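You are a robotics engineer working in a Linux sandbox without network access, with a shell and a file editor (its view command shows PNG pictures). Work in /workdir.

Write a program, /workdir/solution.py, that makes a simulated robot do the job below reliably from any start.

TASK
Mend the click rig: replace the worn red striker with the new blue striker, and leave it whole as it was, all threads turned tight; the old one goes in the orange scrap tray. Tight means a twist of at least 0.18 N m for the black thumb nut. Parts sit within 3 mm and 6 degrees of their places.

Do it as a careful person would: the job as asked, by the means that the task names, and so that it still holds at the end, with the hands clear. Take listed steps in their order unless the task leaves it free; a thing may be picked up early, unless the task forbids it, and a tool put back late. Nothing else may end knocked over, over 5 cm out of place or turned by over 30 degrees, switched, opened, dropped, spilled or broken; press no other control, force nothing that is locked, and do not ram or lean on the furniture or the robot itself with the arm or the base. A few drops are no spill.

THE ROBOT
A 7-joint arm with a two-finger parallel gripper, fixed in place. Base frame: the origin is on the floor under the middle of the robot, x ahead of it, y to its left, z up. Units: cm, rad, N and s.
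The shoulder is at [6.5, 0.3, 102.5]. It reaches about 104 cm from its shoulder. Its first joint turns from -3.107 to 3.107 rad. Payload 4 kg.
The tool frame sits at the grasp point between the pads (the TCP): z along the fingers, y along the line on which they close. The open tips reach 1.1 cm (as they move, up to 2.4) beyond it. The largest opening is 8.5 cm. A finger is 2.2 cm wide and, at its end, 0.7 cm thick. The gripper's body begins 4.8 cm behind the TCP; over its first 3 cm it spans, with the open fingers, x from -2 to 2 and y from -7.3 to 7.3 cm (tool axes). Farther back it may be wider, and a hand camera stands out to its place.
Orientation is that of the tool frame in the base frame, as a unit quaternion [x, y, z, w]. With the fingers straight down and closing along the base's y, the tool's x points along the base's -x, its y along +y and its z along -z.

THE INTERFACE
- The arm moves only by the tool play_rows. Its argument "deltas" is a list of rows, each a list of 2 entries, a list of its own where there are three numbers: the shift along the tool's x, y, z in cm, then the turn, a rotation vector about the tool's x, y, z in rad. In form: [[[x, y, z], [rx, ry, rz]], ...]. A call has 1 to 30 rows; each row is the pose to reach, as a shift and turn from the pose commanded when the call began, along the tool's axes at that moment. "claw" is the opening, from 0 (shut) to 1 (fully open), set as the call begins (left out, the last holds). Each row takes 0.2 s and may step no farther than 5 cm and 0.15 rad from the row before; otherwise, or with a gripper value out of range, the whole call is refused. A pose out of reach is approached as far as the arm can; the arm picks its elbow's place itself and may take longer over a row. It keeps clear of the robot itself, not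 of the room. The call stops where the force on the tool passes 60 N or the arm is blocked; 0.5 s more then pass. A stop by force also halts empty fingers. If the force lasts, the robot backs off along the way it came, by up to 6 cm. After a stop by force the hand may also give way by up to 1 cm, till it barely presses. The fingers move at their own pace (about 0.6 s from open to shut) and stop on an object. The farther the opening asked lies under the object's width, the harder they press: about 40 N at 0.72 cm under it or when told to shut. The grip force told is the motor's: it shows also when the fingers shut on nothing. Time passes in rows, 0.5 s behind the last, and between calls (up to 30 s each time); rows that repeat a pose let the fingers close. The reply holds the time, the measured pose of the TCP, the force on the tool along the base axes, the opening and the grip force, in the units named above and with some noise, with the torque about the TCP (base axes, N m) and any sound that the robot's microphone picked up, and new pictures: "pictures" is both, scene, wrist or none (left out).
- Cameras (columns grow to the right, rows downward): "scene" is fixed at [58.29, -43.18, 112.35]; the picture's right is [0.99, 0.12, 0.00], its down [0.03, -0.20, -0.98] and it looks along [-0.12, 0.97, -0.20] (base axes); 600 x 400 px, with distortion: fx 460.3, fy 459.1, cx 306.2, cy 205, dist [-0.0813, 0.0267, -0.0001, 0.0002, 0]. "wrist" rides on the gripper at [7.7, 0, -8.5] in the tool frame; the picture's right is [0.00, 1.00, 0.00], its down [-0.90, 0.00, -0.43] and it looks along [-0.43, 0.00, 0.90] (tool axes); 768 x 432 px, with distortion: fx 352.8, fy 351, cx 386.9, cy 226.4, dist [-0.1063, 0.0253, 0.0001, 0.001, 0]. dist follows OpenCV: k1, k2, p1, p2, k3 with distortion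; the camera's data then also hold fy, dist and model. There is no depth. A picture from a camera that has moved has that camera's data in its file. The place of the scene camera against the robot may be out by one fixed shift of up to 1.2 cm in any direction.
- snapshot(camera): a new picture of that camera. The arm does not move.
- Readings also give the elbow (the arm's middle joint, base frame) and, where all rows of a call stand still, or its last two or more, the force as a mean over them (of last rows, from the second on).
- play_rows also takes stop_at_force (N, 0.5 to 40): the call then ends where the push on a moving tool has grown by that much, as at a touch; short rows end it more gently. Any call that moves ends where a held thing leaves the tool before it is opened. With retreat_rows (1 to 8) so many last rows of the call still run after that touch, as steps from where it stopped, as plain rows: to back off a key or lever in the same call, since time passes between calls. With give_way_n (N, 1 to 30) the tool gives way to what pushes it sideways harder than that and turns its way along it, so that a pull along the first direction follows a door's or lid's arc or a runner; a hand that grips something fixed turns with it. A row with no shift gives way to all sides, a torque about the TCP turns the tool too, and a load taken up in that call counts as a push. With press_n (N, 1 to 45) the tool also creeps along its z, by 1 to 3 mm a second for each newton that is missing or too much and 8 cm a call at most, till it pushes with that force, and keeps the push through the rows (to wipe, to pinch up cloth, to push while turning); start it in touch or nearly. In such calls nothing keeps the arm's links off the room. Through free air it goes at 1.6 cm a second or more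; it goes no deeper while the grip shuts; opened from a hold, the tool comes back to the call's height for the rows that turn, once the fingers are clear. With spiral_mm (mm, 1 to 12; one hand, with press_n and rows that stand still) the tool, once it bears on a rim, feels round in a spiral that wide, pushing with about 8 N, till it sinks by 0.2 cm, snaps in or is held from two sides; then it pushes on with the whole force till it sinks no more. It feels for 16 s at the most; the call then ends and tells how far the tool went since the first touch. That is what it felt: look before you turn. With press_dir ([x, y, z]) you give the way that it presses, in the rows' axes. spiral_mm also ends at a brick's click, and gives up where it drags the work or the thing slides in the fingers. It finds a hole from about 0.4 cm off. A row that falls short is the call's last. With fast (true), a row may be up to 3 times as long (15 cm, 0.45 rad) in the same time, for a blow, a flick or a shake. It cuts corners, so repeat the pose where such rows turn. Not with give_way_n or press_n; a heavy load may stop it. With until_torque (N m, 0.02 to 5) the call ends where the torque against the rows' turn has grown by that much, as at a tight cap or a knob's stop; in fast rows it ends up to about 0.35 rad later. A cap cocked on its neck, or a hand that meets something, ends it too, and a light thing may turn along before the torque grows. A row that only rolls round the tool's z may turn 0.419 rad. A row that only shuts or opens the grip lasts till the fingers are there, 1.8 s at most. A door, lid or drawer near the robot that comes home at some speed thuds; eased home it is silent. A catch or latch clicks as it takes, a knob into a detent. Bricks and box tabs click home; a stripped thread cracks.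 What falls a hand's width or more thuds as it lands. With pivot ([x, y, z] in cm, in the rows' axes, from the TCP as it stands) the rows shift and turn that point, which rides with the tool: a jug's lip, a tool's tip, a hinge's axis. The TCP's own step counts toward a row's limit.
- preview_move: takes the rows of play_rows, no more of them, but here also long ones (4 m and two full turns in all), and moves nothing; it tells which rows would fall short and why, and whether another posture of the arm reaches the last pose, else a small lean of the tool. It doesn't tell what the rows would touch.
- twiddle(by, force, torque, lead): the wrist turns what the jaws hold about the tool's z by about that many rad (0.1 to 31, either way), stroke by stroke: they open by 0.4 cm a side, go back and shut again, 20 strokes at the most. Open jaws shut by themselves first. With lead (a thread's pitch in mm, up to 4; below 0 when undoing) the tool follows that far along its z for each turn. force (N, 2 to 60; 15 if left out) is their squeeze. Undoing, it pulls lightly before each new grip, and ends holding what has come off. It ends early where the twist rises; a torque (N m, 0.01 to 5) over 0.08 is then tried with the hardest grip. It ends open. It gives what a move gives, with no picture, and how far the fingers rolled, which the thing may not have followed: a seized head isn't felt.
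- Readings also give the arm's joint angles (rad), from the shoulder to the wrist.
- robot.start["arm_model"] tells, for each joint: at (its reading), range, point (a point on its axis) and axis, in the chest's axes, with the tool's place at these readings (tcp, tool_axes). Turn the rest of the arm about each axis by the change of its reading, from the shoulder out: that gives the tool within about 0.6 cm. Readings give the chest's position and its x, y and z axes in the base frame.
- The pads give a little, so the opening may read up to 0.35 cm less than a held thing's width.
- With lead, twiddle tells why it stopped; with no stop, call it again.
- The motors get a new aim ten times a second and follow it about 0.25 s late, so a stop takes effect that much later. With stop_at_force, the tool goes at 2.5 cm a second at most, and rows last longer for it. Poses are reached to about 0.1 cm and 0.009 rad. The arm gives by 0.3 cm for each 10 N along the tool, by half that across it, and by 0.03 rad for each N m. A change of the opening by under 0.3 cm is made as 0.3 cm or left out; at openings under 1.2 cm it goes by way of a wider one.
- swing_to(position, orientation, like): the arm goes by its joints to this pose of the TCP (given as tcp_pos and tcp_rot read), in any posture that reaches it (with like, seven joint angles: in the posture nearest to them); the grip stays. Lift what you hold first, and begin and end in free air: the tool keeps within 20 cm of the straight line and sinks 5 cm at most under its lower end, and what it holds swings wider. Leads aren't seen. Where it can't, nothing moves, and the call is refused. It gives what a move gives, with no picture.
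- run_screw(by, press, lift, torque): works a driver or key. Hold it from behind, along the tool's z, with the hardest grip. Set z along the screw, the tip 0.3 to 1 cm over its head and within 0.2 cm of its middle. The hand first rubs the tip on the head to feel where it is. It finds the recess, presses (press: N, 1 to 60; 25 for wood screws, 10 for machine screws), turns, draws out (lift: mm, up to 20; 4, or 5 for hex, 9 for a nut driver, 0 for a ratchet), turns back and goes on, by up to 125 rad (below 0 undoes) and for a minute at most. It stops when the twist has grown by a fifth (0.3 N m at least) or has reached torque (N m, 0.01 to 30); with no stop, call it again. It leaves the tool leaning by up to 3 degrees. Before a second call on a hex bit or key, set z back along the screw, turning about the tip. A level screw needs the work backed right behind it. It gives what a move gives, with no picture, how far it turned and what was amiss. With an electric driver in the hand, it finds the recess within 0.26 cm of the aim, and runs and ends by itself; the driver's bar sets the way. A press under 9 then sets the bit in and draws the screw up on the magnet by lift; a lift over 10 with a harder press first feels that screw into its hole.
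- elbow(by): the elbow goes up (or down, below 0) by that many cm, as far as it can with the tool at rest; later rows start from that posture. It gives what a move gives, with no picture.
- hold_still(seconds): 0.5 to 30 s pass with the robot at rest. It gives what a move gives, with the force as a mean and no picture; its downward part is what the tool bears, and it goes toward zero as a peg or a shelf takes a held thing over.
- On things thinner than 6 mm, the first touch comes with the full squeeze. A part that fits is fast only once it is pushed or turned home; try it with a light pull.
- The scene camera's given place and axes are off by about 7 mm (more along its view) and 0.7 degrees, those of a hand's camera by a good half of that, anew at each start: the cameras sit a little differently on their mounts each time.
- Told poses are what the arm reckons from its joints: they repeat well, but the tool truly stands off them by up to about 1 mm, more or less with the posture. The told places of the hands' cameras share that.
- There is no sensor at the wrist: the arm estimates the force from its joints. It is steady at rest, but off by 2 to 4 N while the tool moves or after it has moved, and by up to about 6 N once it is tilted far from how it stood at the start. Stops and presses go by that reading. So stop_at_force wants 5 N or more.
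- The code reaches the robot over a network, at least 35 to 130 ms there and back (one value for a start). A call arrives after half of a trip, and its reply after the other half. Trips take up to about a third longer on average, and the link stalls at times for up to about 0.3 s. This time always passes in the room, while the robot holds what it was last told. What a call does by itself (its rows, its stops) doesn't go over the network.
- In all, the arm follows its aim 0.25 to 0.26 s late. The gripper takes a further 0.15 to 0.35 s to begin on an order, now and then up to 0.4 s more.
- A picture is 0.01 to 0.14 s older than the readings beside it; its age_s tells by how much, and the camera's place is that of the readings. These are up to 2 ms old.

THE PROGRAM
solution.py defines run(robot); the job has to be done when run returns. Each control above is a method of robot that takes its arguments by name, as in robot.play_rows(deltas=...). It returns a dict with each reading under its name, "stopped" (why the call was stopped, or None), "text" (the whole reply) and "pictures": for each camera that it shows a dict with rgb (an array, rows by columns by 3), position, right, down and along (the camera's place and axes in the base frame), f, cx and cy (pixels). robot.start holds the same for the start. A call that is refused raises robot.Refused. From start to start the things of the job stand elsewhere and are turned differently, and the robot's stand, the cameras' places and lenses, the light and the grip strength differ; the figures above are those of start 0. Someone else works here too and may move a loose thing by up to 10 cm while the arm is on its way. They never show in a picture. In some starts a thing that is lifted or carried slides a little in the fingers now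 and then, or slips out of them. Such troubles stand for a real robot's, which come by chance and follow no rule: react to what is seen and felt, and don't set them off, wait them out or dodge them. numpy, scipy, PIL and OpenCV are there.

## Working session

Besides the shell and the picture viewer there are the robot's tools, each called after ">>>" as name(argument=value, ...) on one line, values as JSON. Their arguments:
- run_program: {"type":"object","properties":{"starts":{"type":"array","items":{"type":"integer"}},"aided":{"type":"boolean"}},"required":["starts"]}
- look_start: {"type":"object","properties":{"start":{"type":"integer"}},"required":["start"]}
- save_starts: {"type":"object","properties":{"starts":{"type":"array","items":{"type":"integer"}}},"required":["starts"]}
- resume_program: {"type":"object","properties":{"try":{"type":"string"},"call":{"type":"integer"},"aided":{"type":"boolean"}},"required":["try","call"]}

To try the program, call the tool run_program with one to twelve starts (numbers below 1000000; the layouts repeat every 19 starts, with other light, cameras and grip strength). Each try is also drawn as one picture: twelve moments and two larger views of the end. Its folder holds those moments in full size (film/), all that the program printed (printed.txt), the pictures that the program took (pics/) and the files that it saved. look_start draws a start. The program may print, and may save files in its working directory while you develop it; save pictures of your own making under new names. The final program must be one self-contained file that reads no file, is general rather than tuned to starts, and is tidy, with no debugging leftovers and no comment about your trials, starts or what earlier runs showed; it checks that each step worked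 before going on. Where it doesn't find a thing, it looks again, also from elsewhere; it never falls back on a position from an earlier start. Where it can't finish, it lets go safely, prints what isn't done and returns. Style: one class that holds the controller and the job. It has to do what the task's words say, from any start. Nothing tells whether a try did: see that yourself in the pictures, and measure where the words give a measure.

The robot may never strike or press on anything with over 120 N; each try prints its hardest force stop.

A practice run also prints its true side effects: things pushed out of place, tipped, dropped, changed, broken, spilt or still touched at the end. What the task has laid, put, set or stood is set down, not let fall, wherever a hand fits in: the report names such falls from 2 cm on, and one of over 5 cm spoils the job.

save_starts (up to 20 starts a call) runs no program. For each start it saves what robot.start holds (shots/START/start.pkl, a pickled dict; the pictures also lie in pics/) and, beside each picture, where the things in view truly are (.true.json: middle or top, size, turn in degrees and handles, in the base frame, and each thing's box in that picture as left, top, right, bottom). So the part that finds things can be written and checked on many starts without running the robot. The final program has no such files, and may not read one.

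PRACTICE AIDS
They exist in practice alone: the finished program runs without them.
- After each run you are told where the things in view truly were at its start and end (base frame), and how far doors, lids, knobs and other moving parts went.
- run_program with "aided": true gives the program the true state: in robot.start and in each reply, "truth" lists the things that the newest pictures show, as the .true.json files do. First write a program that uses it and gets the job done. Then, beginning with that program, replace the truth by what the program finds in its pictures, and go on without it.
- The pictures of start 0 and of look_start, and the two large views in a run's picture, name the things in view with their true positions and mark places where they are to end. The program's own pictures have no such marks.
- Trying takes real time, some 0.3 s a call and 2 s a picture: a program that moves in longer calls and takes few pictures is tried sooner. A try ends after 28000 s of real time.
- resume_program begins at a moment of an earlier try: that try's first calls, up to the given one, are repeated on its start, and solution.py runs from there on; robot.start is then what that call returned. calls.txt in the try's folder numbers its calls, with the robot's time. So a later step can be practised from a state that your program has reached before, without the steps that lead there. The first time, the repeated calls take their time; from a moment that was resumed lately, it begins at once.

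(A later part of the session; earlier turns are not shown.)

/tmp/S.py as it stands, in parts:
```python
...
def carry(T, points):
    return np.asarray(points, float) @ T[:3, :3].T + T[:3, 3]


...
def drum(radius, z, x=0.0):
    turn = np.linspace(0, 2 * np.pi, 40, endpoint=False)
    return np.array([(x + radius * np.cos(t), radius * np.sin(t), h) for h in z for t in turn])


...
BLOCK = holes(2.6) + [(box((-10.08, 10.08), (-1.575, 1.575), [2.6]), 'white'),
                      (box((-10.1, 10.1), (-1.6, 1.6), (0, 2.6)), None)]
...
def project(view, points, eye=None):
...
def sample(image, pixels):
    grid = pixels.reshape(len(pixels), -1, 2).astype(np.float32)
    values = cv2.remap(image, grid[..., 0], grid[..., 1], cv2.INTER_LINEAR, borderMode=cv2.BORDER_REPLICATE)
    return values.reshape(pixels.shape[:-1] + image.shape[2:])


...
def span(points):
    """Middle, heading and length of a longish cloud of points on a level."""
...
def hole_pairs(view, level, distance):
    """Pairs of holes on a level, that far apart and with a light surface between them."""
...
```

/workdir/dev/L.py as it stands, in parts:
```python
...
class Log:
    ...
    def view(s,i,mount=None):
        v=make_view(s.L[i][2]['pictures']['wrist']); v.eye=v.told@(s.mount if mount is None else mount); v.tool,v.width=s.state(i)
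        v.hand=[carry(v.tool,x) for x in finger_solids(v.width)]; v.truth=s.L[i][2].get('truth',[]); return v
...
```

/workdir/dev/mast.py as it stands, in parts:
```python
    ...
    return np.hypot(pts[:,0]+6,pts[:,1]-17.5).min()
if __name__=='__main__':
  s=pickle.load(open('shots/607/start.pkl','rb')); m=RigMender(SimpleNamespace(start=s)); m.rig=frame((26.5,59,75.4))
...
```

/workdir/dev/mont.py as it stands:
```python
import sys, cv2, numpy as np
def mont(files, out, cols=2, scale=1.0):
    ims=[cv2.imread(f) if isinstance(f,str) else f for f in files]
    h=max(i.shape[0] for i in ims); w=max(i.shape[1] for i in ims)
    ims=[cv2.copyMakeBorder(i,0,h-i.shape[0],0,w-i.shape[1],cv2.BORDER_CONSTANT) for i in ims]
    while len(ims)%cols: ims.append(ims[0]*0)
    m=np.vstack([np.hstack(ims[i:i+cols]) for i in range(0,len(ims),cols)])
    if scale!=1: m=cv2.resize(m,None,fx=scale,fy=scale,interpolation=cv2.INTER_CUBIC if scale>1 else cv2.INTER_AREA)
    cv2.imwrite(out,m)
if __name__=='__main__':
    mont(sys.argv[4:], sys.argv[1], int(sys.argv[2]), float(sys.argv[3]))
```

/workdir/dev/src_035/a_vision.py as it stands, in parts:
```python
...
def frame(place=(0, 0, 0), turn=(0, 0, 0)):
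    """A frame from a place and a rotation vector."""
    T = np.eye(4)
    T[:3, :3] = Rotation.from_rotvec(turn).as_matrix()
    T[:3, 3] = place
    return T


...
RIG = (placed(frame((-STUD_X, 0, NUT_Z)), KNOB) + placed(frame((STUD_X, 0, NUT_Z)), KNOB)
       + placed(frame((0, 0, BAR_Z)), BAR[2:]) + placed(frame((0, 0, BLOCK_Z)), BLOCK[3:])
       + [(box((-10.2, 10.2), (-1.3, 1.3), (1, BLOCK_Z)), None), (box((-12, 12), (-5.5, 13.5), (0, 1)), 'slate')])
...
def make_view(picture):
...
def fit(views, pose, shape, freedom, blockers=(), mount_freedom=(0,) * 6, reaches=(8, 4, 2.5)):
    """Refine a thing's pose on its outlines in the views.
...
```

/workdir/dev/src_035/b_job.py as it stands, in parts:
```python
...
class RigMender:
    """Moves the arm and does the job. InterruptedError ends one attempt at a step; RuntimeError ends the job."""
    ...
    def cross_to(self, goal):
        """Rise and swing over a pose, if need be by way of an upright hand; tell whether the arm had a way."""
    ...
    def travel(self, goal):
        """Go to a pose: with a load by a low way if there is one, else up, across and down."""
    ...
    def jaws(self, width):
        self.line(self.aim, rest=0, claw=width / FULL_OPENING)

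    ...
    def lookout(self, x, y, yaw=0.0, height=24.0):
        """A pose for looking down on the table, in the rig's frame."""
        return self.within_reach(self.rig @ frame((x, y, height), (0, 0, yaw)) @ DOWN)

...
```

View /tmp/m.png

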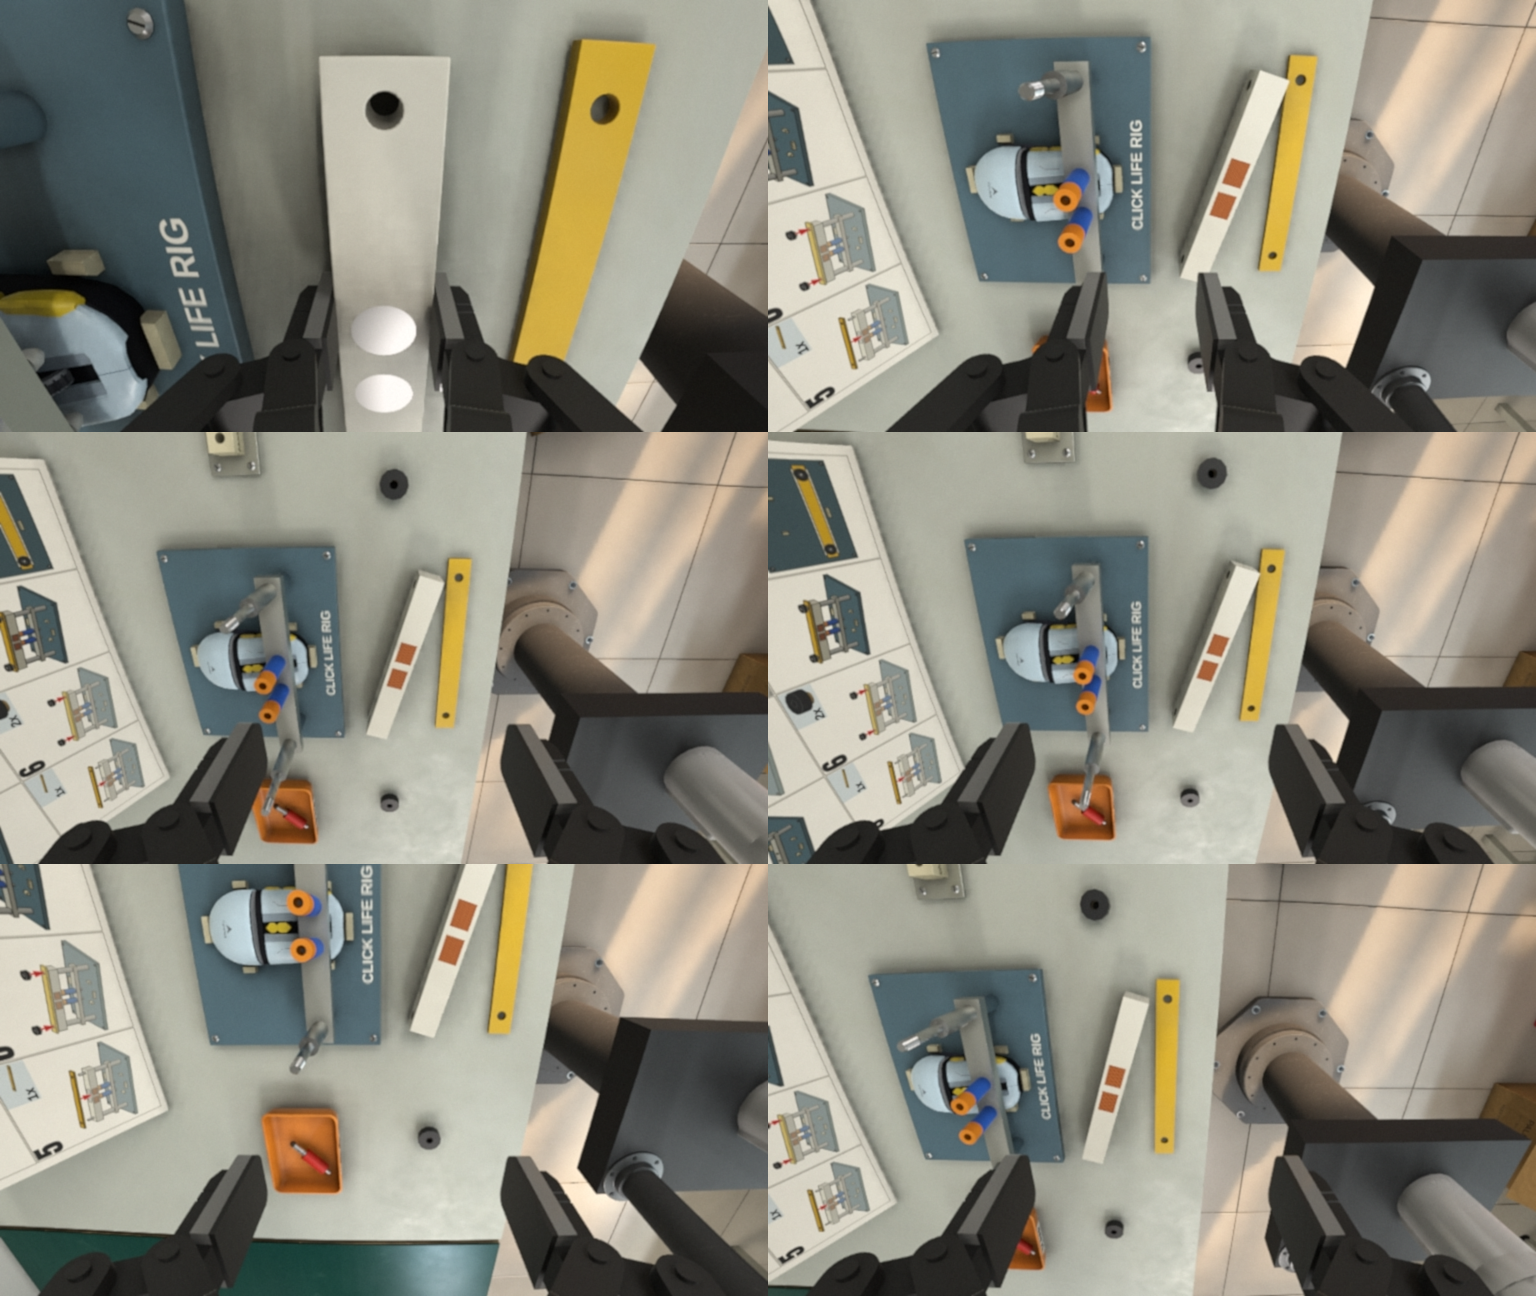

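```bash
cd /workdir && python3 - <<'E'
import sys; sys.path.insert(0,'dev')
from mont import mont
import glob, json, numpy as np
fs=sorted(glob.glob('runs/035_start804/pics/*_wrist.png'),key=lambda f:int(f.split('/')[-1].split('_')[0]))
n=[f.split('/')[-1][:3] for f in fs]; print(n[-26:])
k=n.index('354')
mont(fs[k:k+6],'/tmp/m.png',3,0.66)
E
```

```text
['304', '309', '313', '321', '324', '333', '337', '341', '354', '358', '367', '370', '382', '386', '390', '394', '399', '403', '407', '411', '415', '419', '423', '427', '431', '435']
```

View /tmp/m.png

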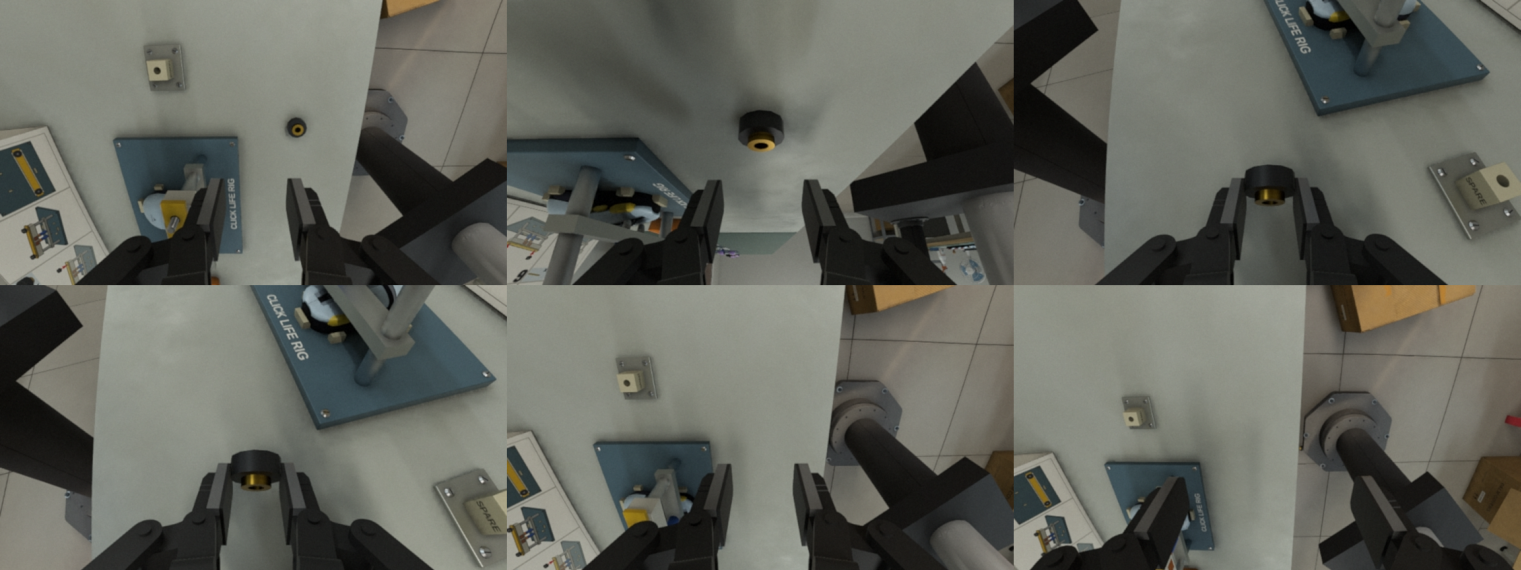

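```bash
cd /workdir && cat > dev/cal.py <<'E'
"""usage: cal.py RUN -> rig and mount from a run's survey pictures"""
import sys, glob, json; sys.path.insert(0,'/tmp')
from S import *
from PIL import Image
def load(f):
    d=json.load(open(f.replace('.png','.json'))); d['rgb']=np.array(Image.open(f).convert('RGB')); return make_view(d)
def pics(run): return sorted(glob.glob(f'/workdir/runs/{run}/pics/*_wrist.png'),key=lambda f:int(f.split('/')[-1].split('_')[0]))
def cal(run,rig):
    views=[load(f) for f in pics(run) if not f.split('/')[-1].startswith('000')][:7]
    f=fit(views,rig,RIG,(1,1,0,0,0,0.05),(),(1,1,1,.02,.02,.02),(48,24,12,6,3,2.5)); print('match',f.match,file=sys.stderr); return f.pose,f.mount
if __name__=='__main__':
    x,y,a=map(float,sys.argv[2:5]); r,m=cal(sys.argv[1],frame((x,y,75),(0,0,np.radians(a))))
    print(f'RIG0=np.array({r.tolist()}); MOUNT0=np.array({m.tolist()})')
E
cp dev/final_034.py /tmp/S.py; python3 dev/cal.py 035_start803 26.5 59 0 > dev/cal803.txt; python3 dev/cal.py 035_start808 46.3 44.2 -45 > dev/cal808.txt;  python3 dev/cal.py 035_start804 53.4 30.1 -45 > dev/cal804.txt; cut -c1-300 dev/cal803.txt
python3 - <<'E'
import pickle
s=pickle.load(open('/workdir/shots/5/start.pkl','rb'))
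print({k:v for k,v in s['arm_model'].items() if k in('range',)})
E
cat > dev/pblock.py <<'E'

def run(robot):
    import pickle
    if 'chest axes' not in robot.start or 'tcp_pos' not in robot.start: robot.start.update(robot.hold_still(seconds=0.5))
    print(sorted(robot.start))
    robot.start.setdefault('arm_model', ARM)
    m = RigMender(robot); m.rig, m.mount = RIG0, MOUNT0
    m.jaws(8.5); out = []
    for x, y, yaw, h in ((2, -12, 0, 24), (0, -12, np.pi / 2, 24), (0, -18, np.pi / 2, 22), (0, -12, -np.pi / 2, 22), (0, -20, -np.pi / 2, 20), (2, -24, 0, 18), (2, -2, 0, 22)):
        if m.cross_to(m.lookout(x, y, yaw, h)):
            m.travel(m.lookout(x, y, yaw, h)); r = robot.snapshot(camera='wrist'); out.append((r, m.tool, m.width))
        else: print('no', x, y, yaw)
    pickle.dump(out, open('views.pkl', 'wb'))
E
python3 - <<'E'
import pickle,numpy as np
s=pickle.load(open('/workdir/shots/5/start.pkl','rb'))
arm={k:np.array(x).tolist() for k,x in s['arm_model'].items() if not isinstance(x,str)}
open('/workdir/dev/arm.txt','w').write(f'ARM={arm!r}\n')
E
cat src/a_vision.py src/b_job.py dev/cal803.txt dev/arm.txt dev/pblock.py > solution.py
```

```text
RIG0=np.array([[0.9999997780004835, 0.0006663324874799644, 0.0, 26.434338656566208], [-0.0006663324874799644, 0.9999997780004835, 0.0, 58.99476908660506], [0.0, 0.0, 1.0, 75.0], [0.0, 0.0, 0.0, 1.0]]); MOUNT0=np.array([[0.9999720778245726, 0.0032949431838447236, 0.006707228982367796, 0.0161098670875
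{'range': [[-3.05433, 3.05433], [-2.19911, 2.19911], [-3.05433, 3.05433], [0.03491, 2.53073], [-3.05433, 3.05433], [-2.04204, 2.04204], [-3.05433, 3.05433]]}match 0.9320843091334895
match 0.9247181964573269
match 0.9257936507936508
```

>>> resume_program(try="035_start803", call=239, aided=true)

```text
start 803: the program ran to its end; ended at 829 s after 33 calls; force stops 0; side effects: none; picture: runs/036_start803/film.png
truly, at the start (base frame, cm): new blue striker middle [48.5, 63.0, 79.0], turned 0.0 degrees; blue striker middle [28.1, 59.0, 82.4], turned 0.0 degrees; orange buffer middle [24.9, 59.0, 85.5], turned 0.0 degrees; orange buffer middle [28.1, 59.0, 85.5], turned 0.0 degrees; white coil block middle [26.5, 59.0, 87.7], turned 0.0 degrees; yellow clamp bar middle [26.5, 59.0, 89.3], turned 0.0 degrees; black thumb nut middle [17.7, 59.0, 90.4], turned 0.0 degrees; black thumb nut middle [35.3, 59.0, 90.4], turned 0.0 degrees; worn red striker middle [24.9, 59.0, 82.4], turned 0.0 degrees; orange scrap tray top [0.5, 63.0, 75.4], turned 0.0 degrees
truly, at the end (base frame, cm): new blue striker middle [24.9, 59.0, 82.4], turned 15.0 degrees; blue striker middle [28.1, 59.0, 82.4], turned 0.0 degrees; orange buffer middle [25.0, 59.0, 85.5], turned 0.0 degrees; orange buffer middle [28.1, 59.0, 85.5], turned 0.0 degrees; white coil block middle [26.1, 46.5, 76.6], turned -16.0 degrees; yellow clamp bar middle [26.6, 40.5, 75.3], turned 0.0 degrees; black thumb nut middle [2.5, 47.5, 75.8], turned 73.0 degrees; black thumb nut middle [44.4, 47.5, 75.8], turned 26.0 degrees; worn red striker middle [-0.5, 62.4, 76.2], turned 134.0 degrees; orange scrap tray top [0.5, 63.0, 75.4], turned 0.0 degrees; yellow speed button middle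 [26.5, 62.4, 79.6], slid to -0.0 (shut 0.0, open 0.1); left mouse button middle [28.3, 60.7, 78.9], turned to -0.0 degrees (shut 0.0, open 1.0); scroll wheel middle [26.5, 59.9, 78.6], turned to -0.0 degrees (shut 0.0, open 360.0); right mouse button middle [24.7, 60.7, 78.9], turned to -0.0 degrees (shut 0.0, open 1.0); frosted light guide middle [26.5, 64.4, 79.0], turned 0.0 degrees; yellow thumb button middle [29.6, 62.1, 78.4], slid to -0.0 (shut 0.0, open 0.1)
truly, parts that move: right mouse button turns from 0 (shut) to 1 (open) degrees: -0 at the start, -0 to -0 on the way, -0 at the end; left mouse button turns from 0 (shut) to 1 (open) degrees: -0 at the start, -0 to -0 on the way, -0 at the end; yellow speed button slides from 0 (shut) to 1 (open) mm: -0 at the start, -0 to -0 on the way, -0 at the end; yellow thumb button slides from 0 (shut) to 1 (open) mm: -0 at the start, -0 to -0 on the way, -0 at the end; scroll wheel turns from 0 (shut) to 360 (open) degrees: -0 at the start, -0 to -0 on the way, -0 at the end
['arm_model', 'chest axes', 'chest position', 'elbow', 'finger_force', 'force', 'joint angles', 'mean force', 'pictures', 'stopped', 'tcp_pos', 'tcp_rot', 'text', 'time', 'torque', 'truth', 'width']
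```

```bash
cd /workdir && python3 - <<'E'
import sys,pickle; sys.path[:0]=['dev','/tmp']
from S import *
from mont import mont
out=pickle.load(open('runs/036_start803/views.pkl','rb')); ims=[]
print([t for t in out[0][0]['truth'] if 'block' in t['name']])
for r,tool,w in out:
    p=r['pictures']['wrist']; v=make_view(p); c=project(v,[26.1,46.5,76.6]).astype(int)
    im=cv2.copyMakeBorder(p['rgb'][...,::-1].copy(),200,200,200,200,cv2.BORDER_CONSTANT)
    ims.append(im[c[1]+200-130:c[1]+200+130,c[0]+200-130:c[0]+200+130])
mont(ims,'/tmp/m.png',4,1.4)
E
```

```text
[{'name': 'white coil block', 'centre': [26.1, 46.5, 76.6], 'size': [20.2, 3.2, 2.6], 'yaw': -16.0, 'tilt': 90, 'foot_top_z': [75.0, 78.2]}]
```

View /tmp/m.png

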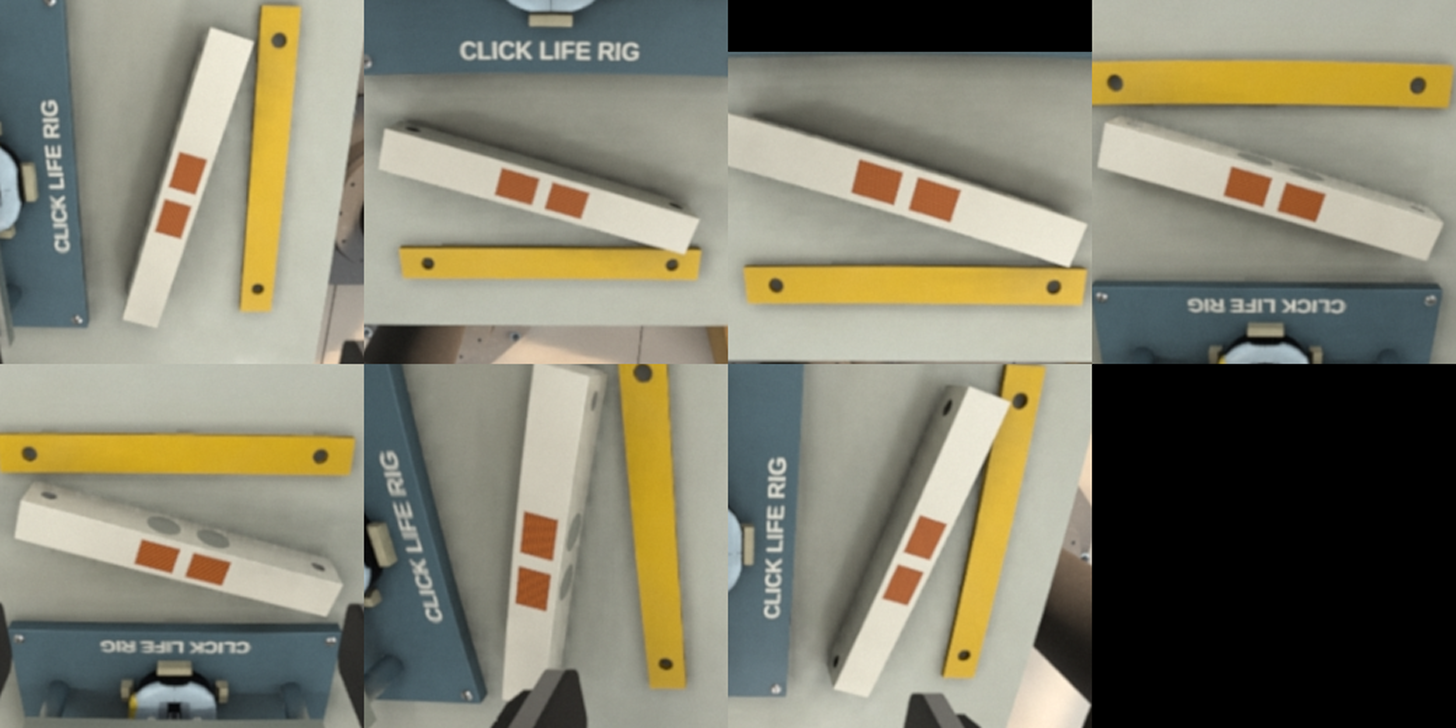

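```bash
cd /workdir && nproc && cat > dev/disc.py <<'E'
import sys, glob, json, pickle; sys.path[:0]=['/tmp','/workdir/dev']
from S import *
from cal import load, pics
from multiprocessing import Pool
cv2.setNumThreads(1)
def ring(view,pose,x,r,z=2.6): return sample(view.rgb,project(view,carry(pose,drum(r,[z],x))))
def contrast(view,pose,x): 
    d=ring(view,pose,x,0.85)-ring(view,pose,x,1.42); return np.linalg.norm(np.median(d,axis=0))
def one(run):
    out=[]
    for f in pics(run)[14:]:
        v=load(f)
        if v.eye[2,3]<84: continue
        for pair in hole_pairs(v,77.6,17.6):
            mid,yaw,_=span(pair); g=frame((*mid[:2],75),(0,0,yaw))
            fo=fit([v],g,BLOCK,(1,1,0,0,0,.15),reaches=(12,6,3,2.5))
            if fo.match>0.7 and fo.count>60:
                out.append((run,f.split('/')[-1][:3],round(v.eye[2,3]-75),[round(float(contrast(v,fo.pose,x)),1) for x in (-1.6,1.6,-5.5,5.5)],fo.pose))
    return out
if __name__=='__main__':
    runs=[d.split('/')[-1] for r in ('023','033','035') for d in sorted(glob.glob(f'/workdir/runs/{r}_start*'))]
    with Pool() as p: res=sum(p.map(one,runs),[])
    pickle.dump(res,open('/tmp/disc.pkl','wb'))
    a=np.array([r[3] for r in res]); print(len(a))
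    print('disc max',np.percentile(a[:,:2].max(1),(0,1,2,5,10,25,50,90)).round(1))
    print('plain max',np.percentile(a[:,2:].max(1),(10,50,90,95,99,100)).round(1))
    for r in sorted(res,key=lambda r:max(r[3][:2]))[:10]: print(r[:4])
    for r in sorted(res,key=lambda r:-max(r[3][2:]))[:6]: print(r[:4])
E
time OMP_NUM_THREADS=1 python3 dev/disc.py
```

```text
2
408
disc max [  5.6  23.3  24.8  31.2  42.6  73.3  97.2 153.8]
plain max [0.4 0.9 1.9 2.4 3.5 4.6]
('035_start807', '162', 32, [5.4, 5.6, 1.1, 0.5])
('033_start710', '144', 32, [14.5, 15.6, 0.2, 0.2])
('033_start710', '245', 24, [22.2, 22.8, 0.1, 0.3])
('035_start807', '167', 24, [23.0, 22.8, 0.2, 0.2])
('035_start805', '219', 19, [23.3, 18.0, 0.5, 1.6])
('033_start710', '238', 24, [23.3, 24.0, 0.2, 0.5])
('033_start710', '210', 23, [23.1, 24.2, 0.1, 0.8])
('035_start807', '233', 19, [17.9, 24.2, 1.8, 0.9])
('033_start701', '146', 32, [24.6, 18.5, 0.2, 0.2])
('023_start602', '210', 23, [25.4, 25.9, 0.3, 1.6])
('023_start604', '254', 16, [28.2, 75.6, 4.6, 1.0])
('035_start800', '265', 16, [179.9, 55.9, 0.1, 4.4])
('035_start807', '267', 16, [77.6, 43.8, 4.1, 1.4])
('035_start809', '250', 32, [254.7, 231.3, 3.9, 1.7])
('035_start809', '151', 32, [67.4, 67.7, 2.4, 3.5])
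('035_start809', '178', 32, [70.3, 67.5, 3.4, 0.6])
real	3m47.213s
user	6m51.588s
sys	0m4.161s
```

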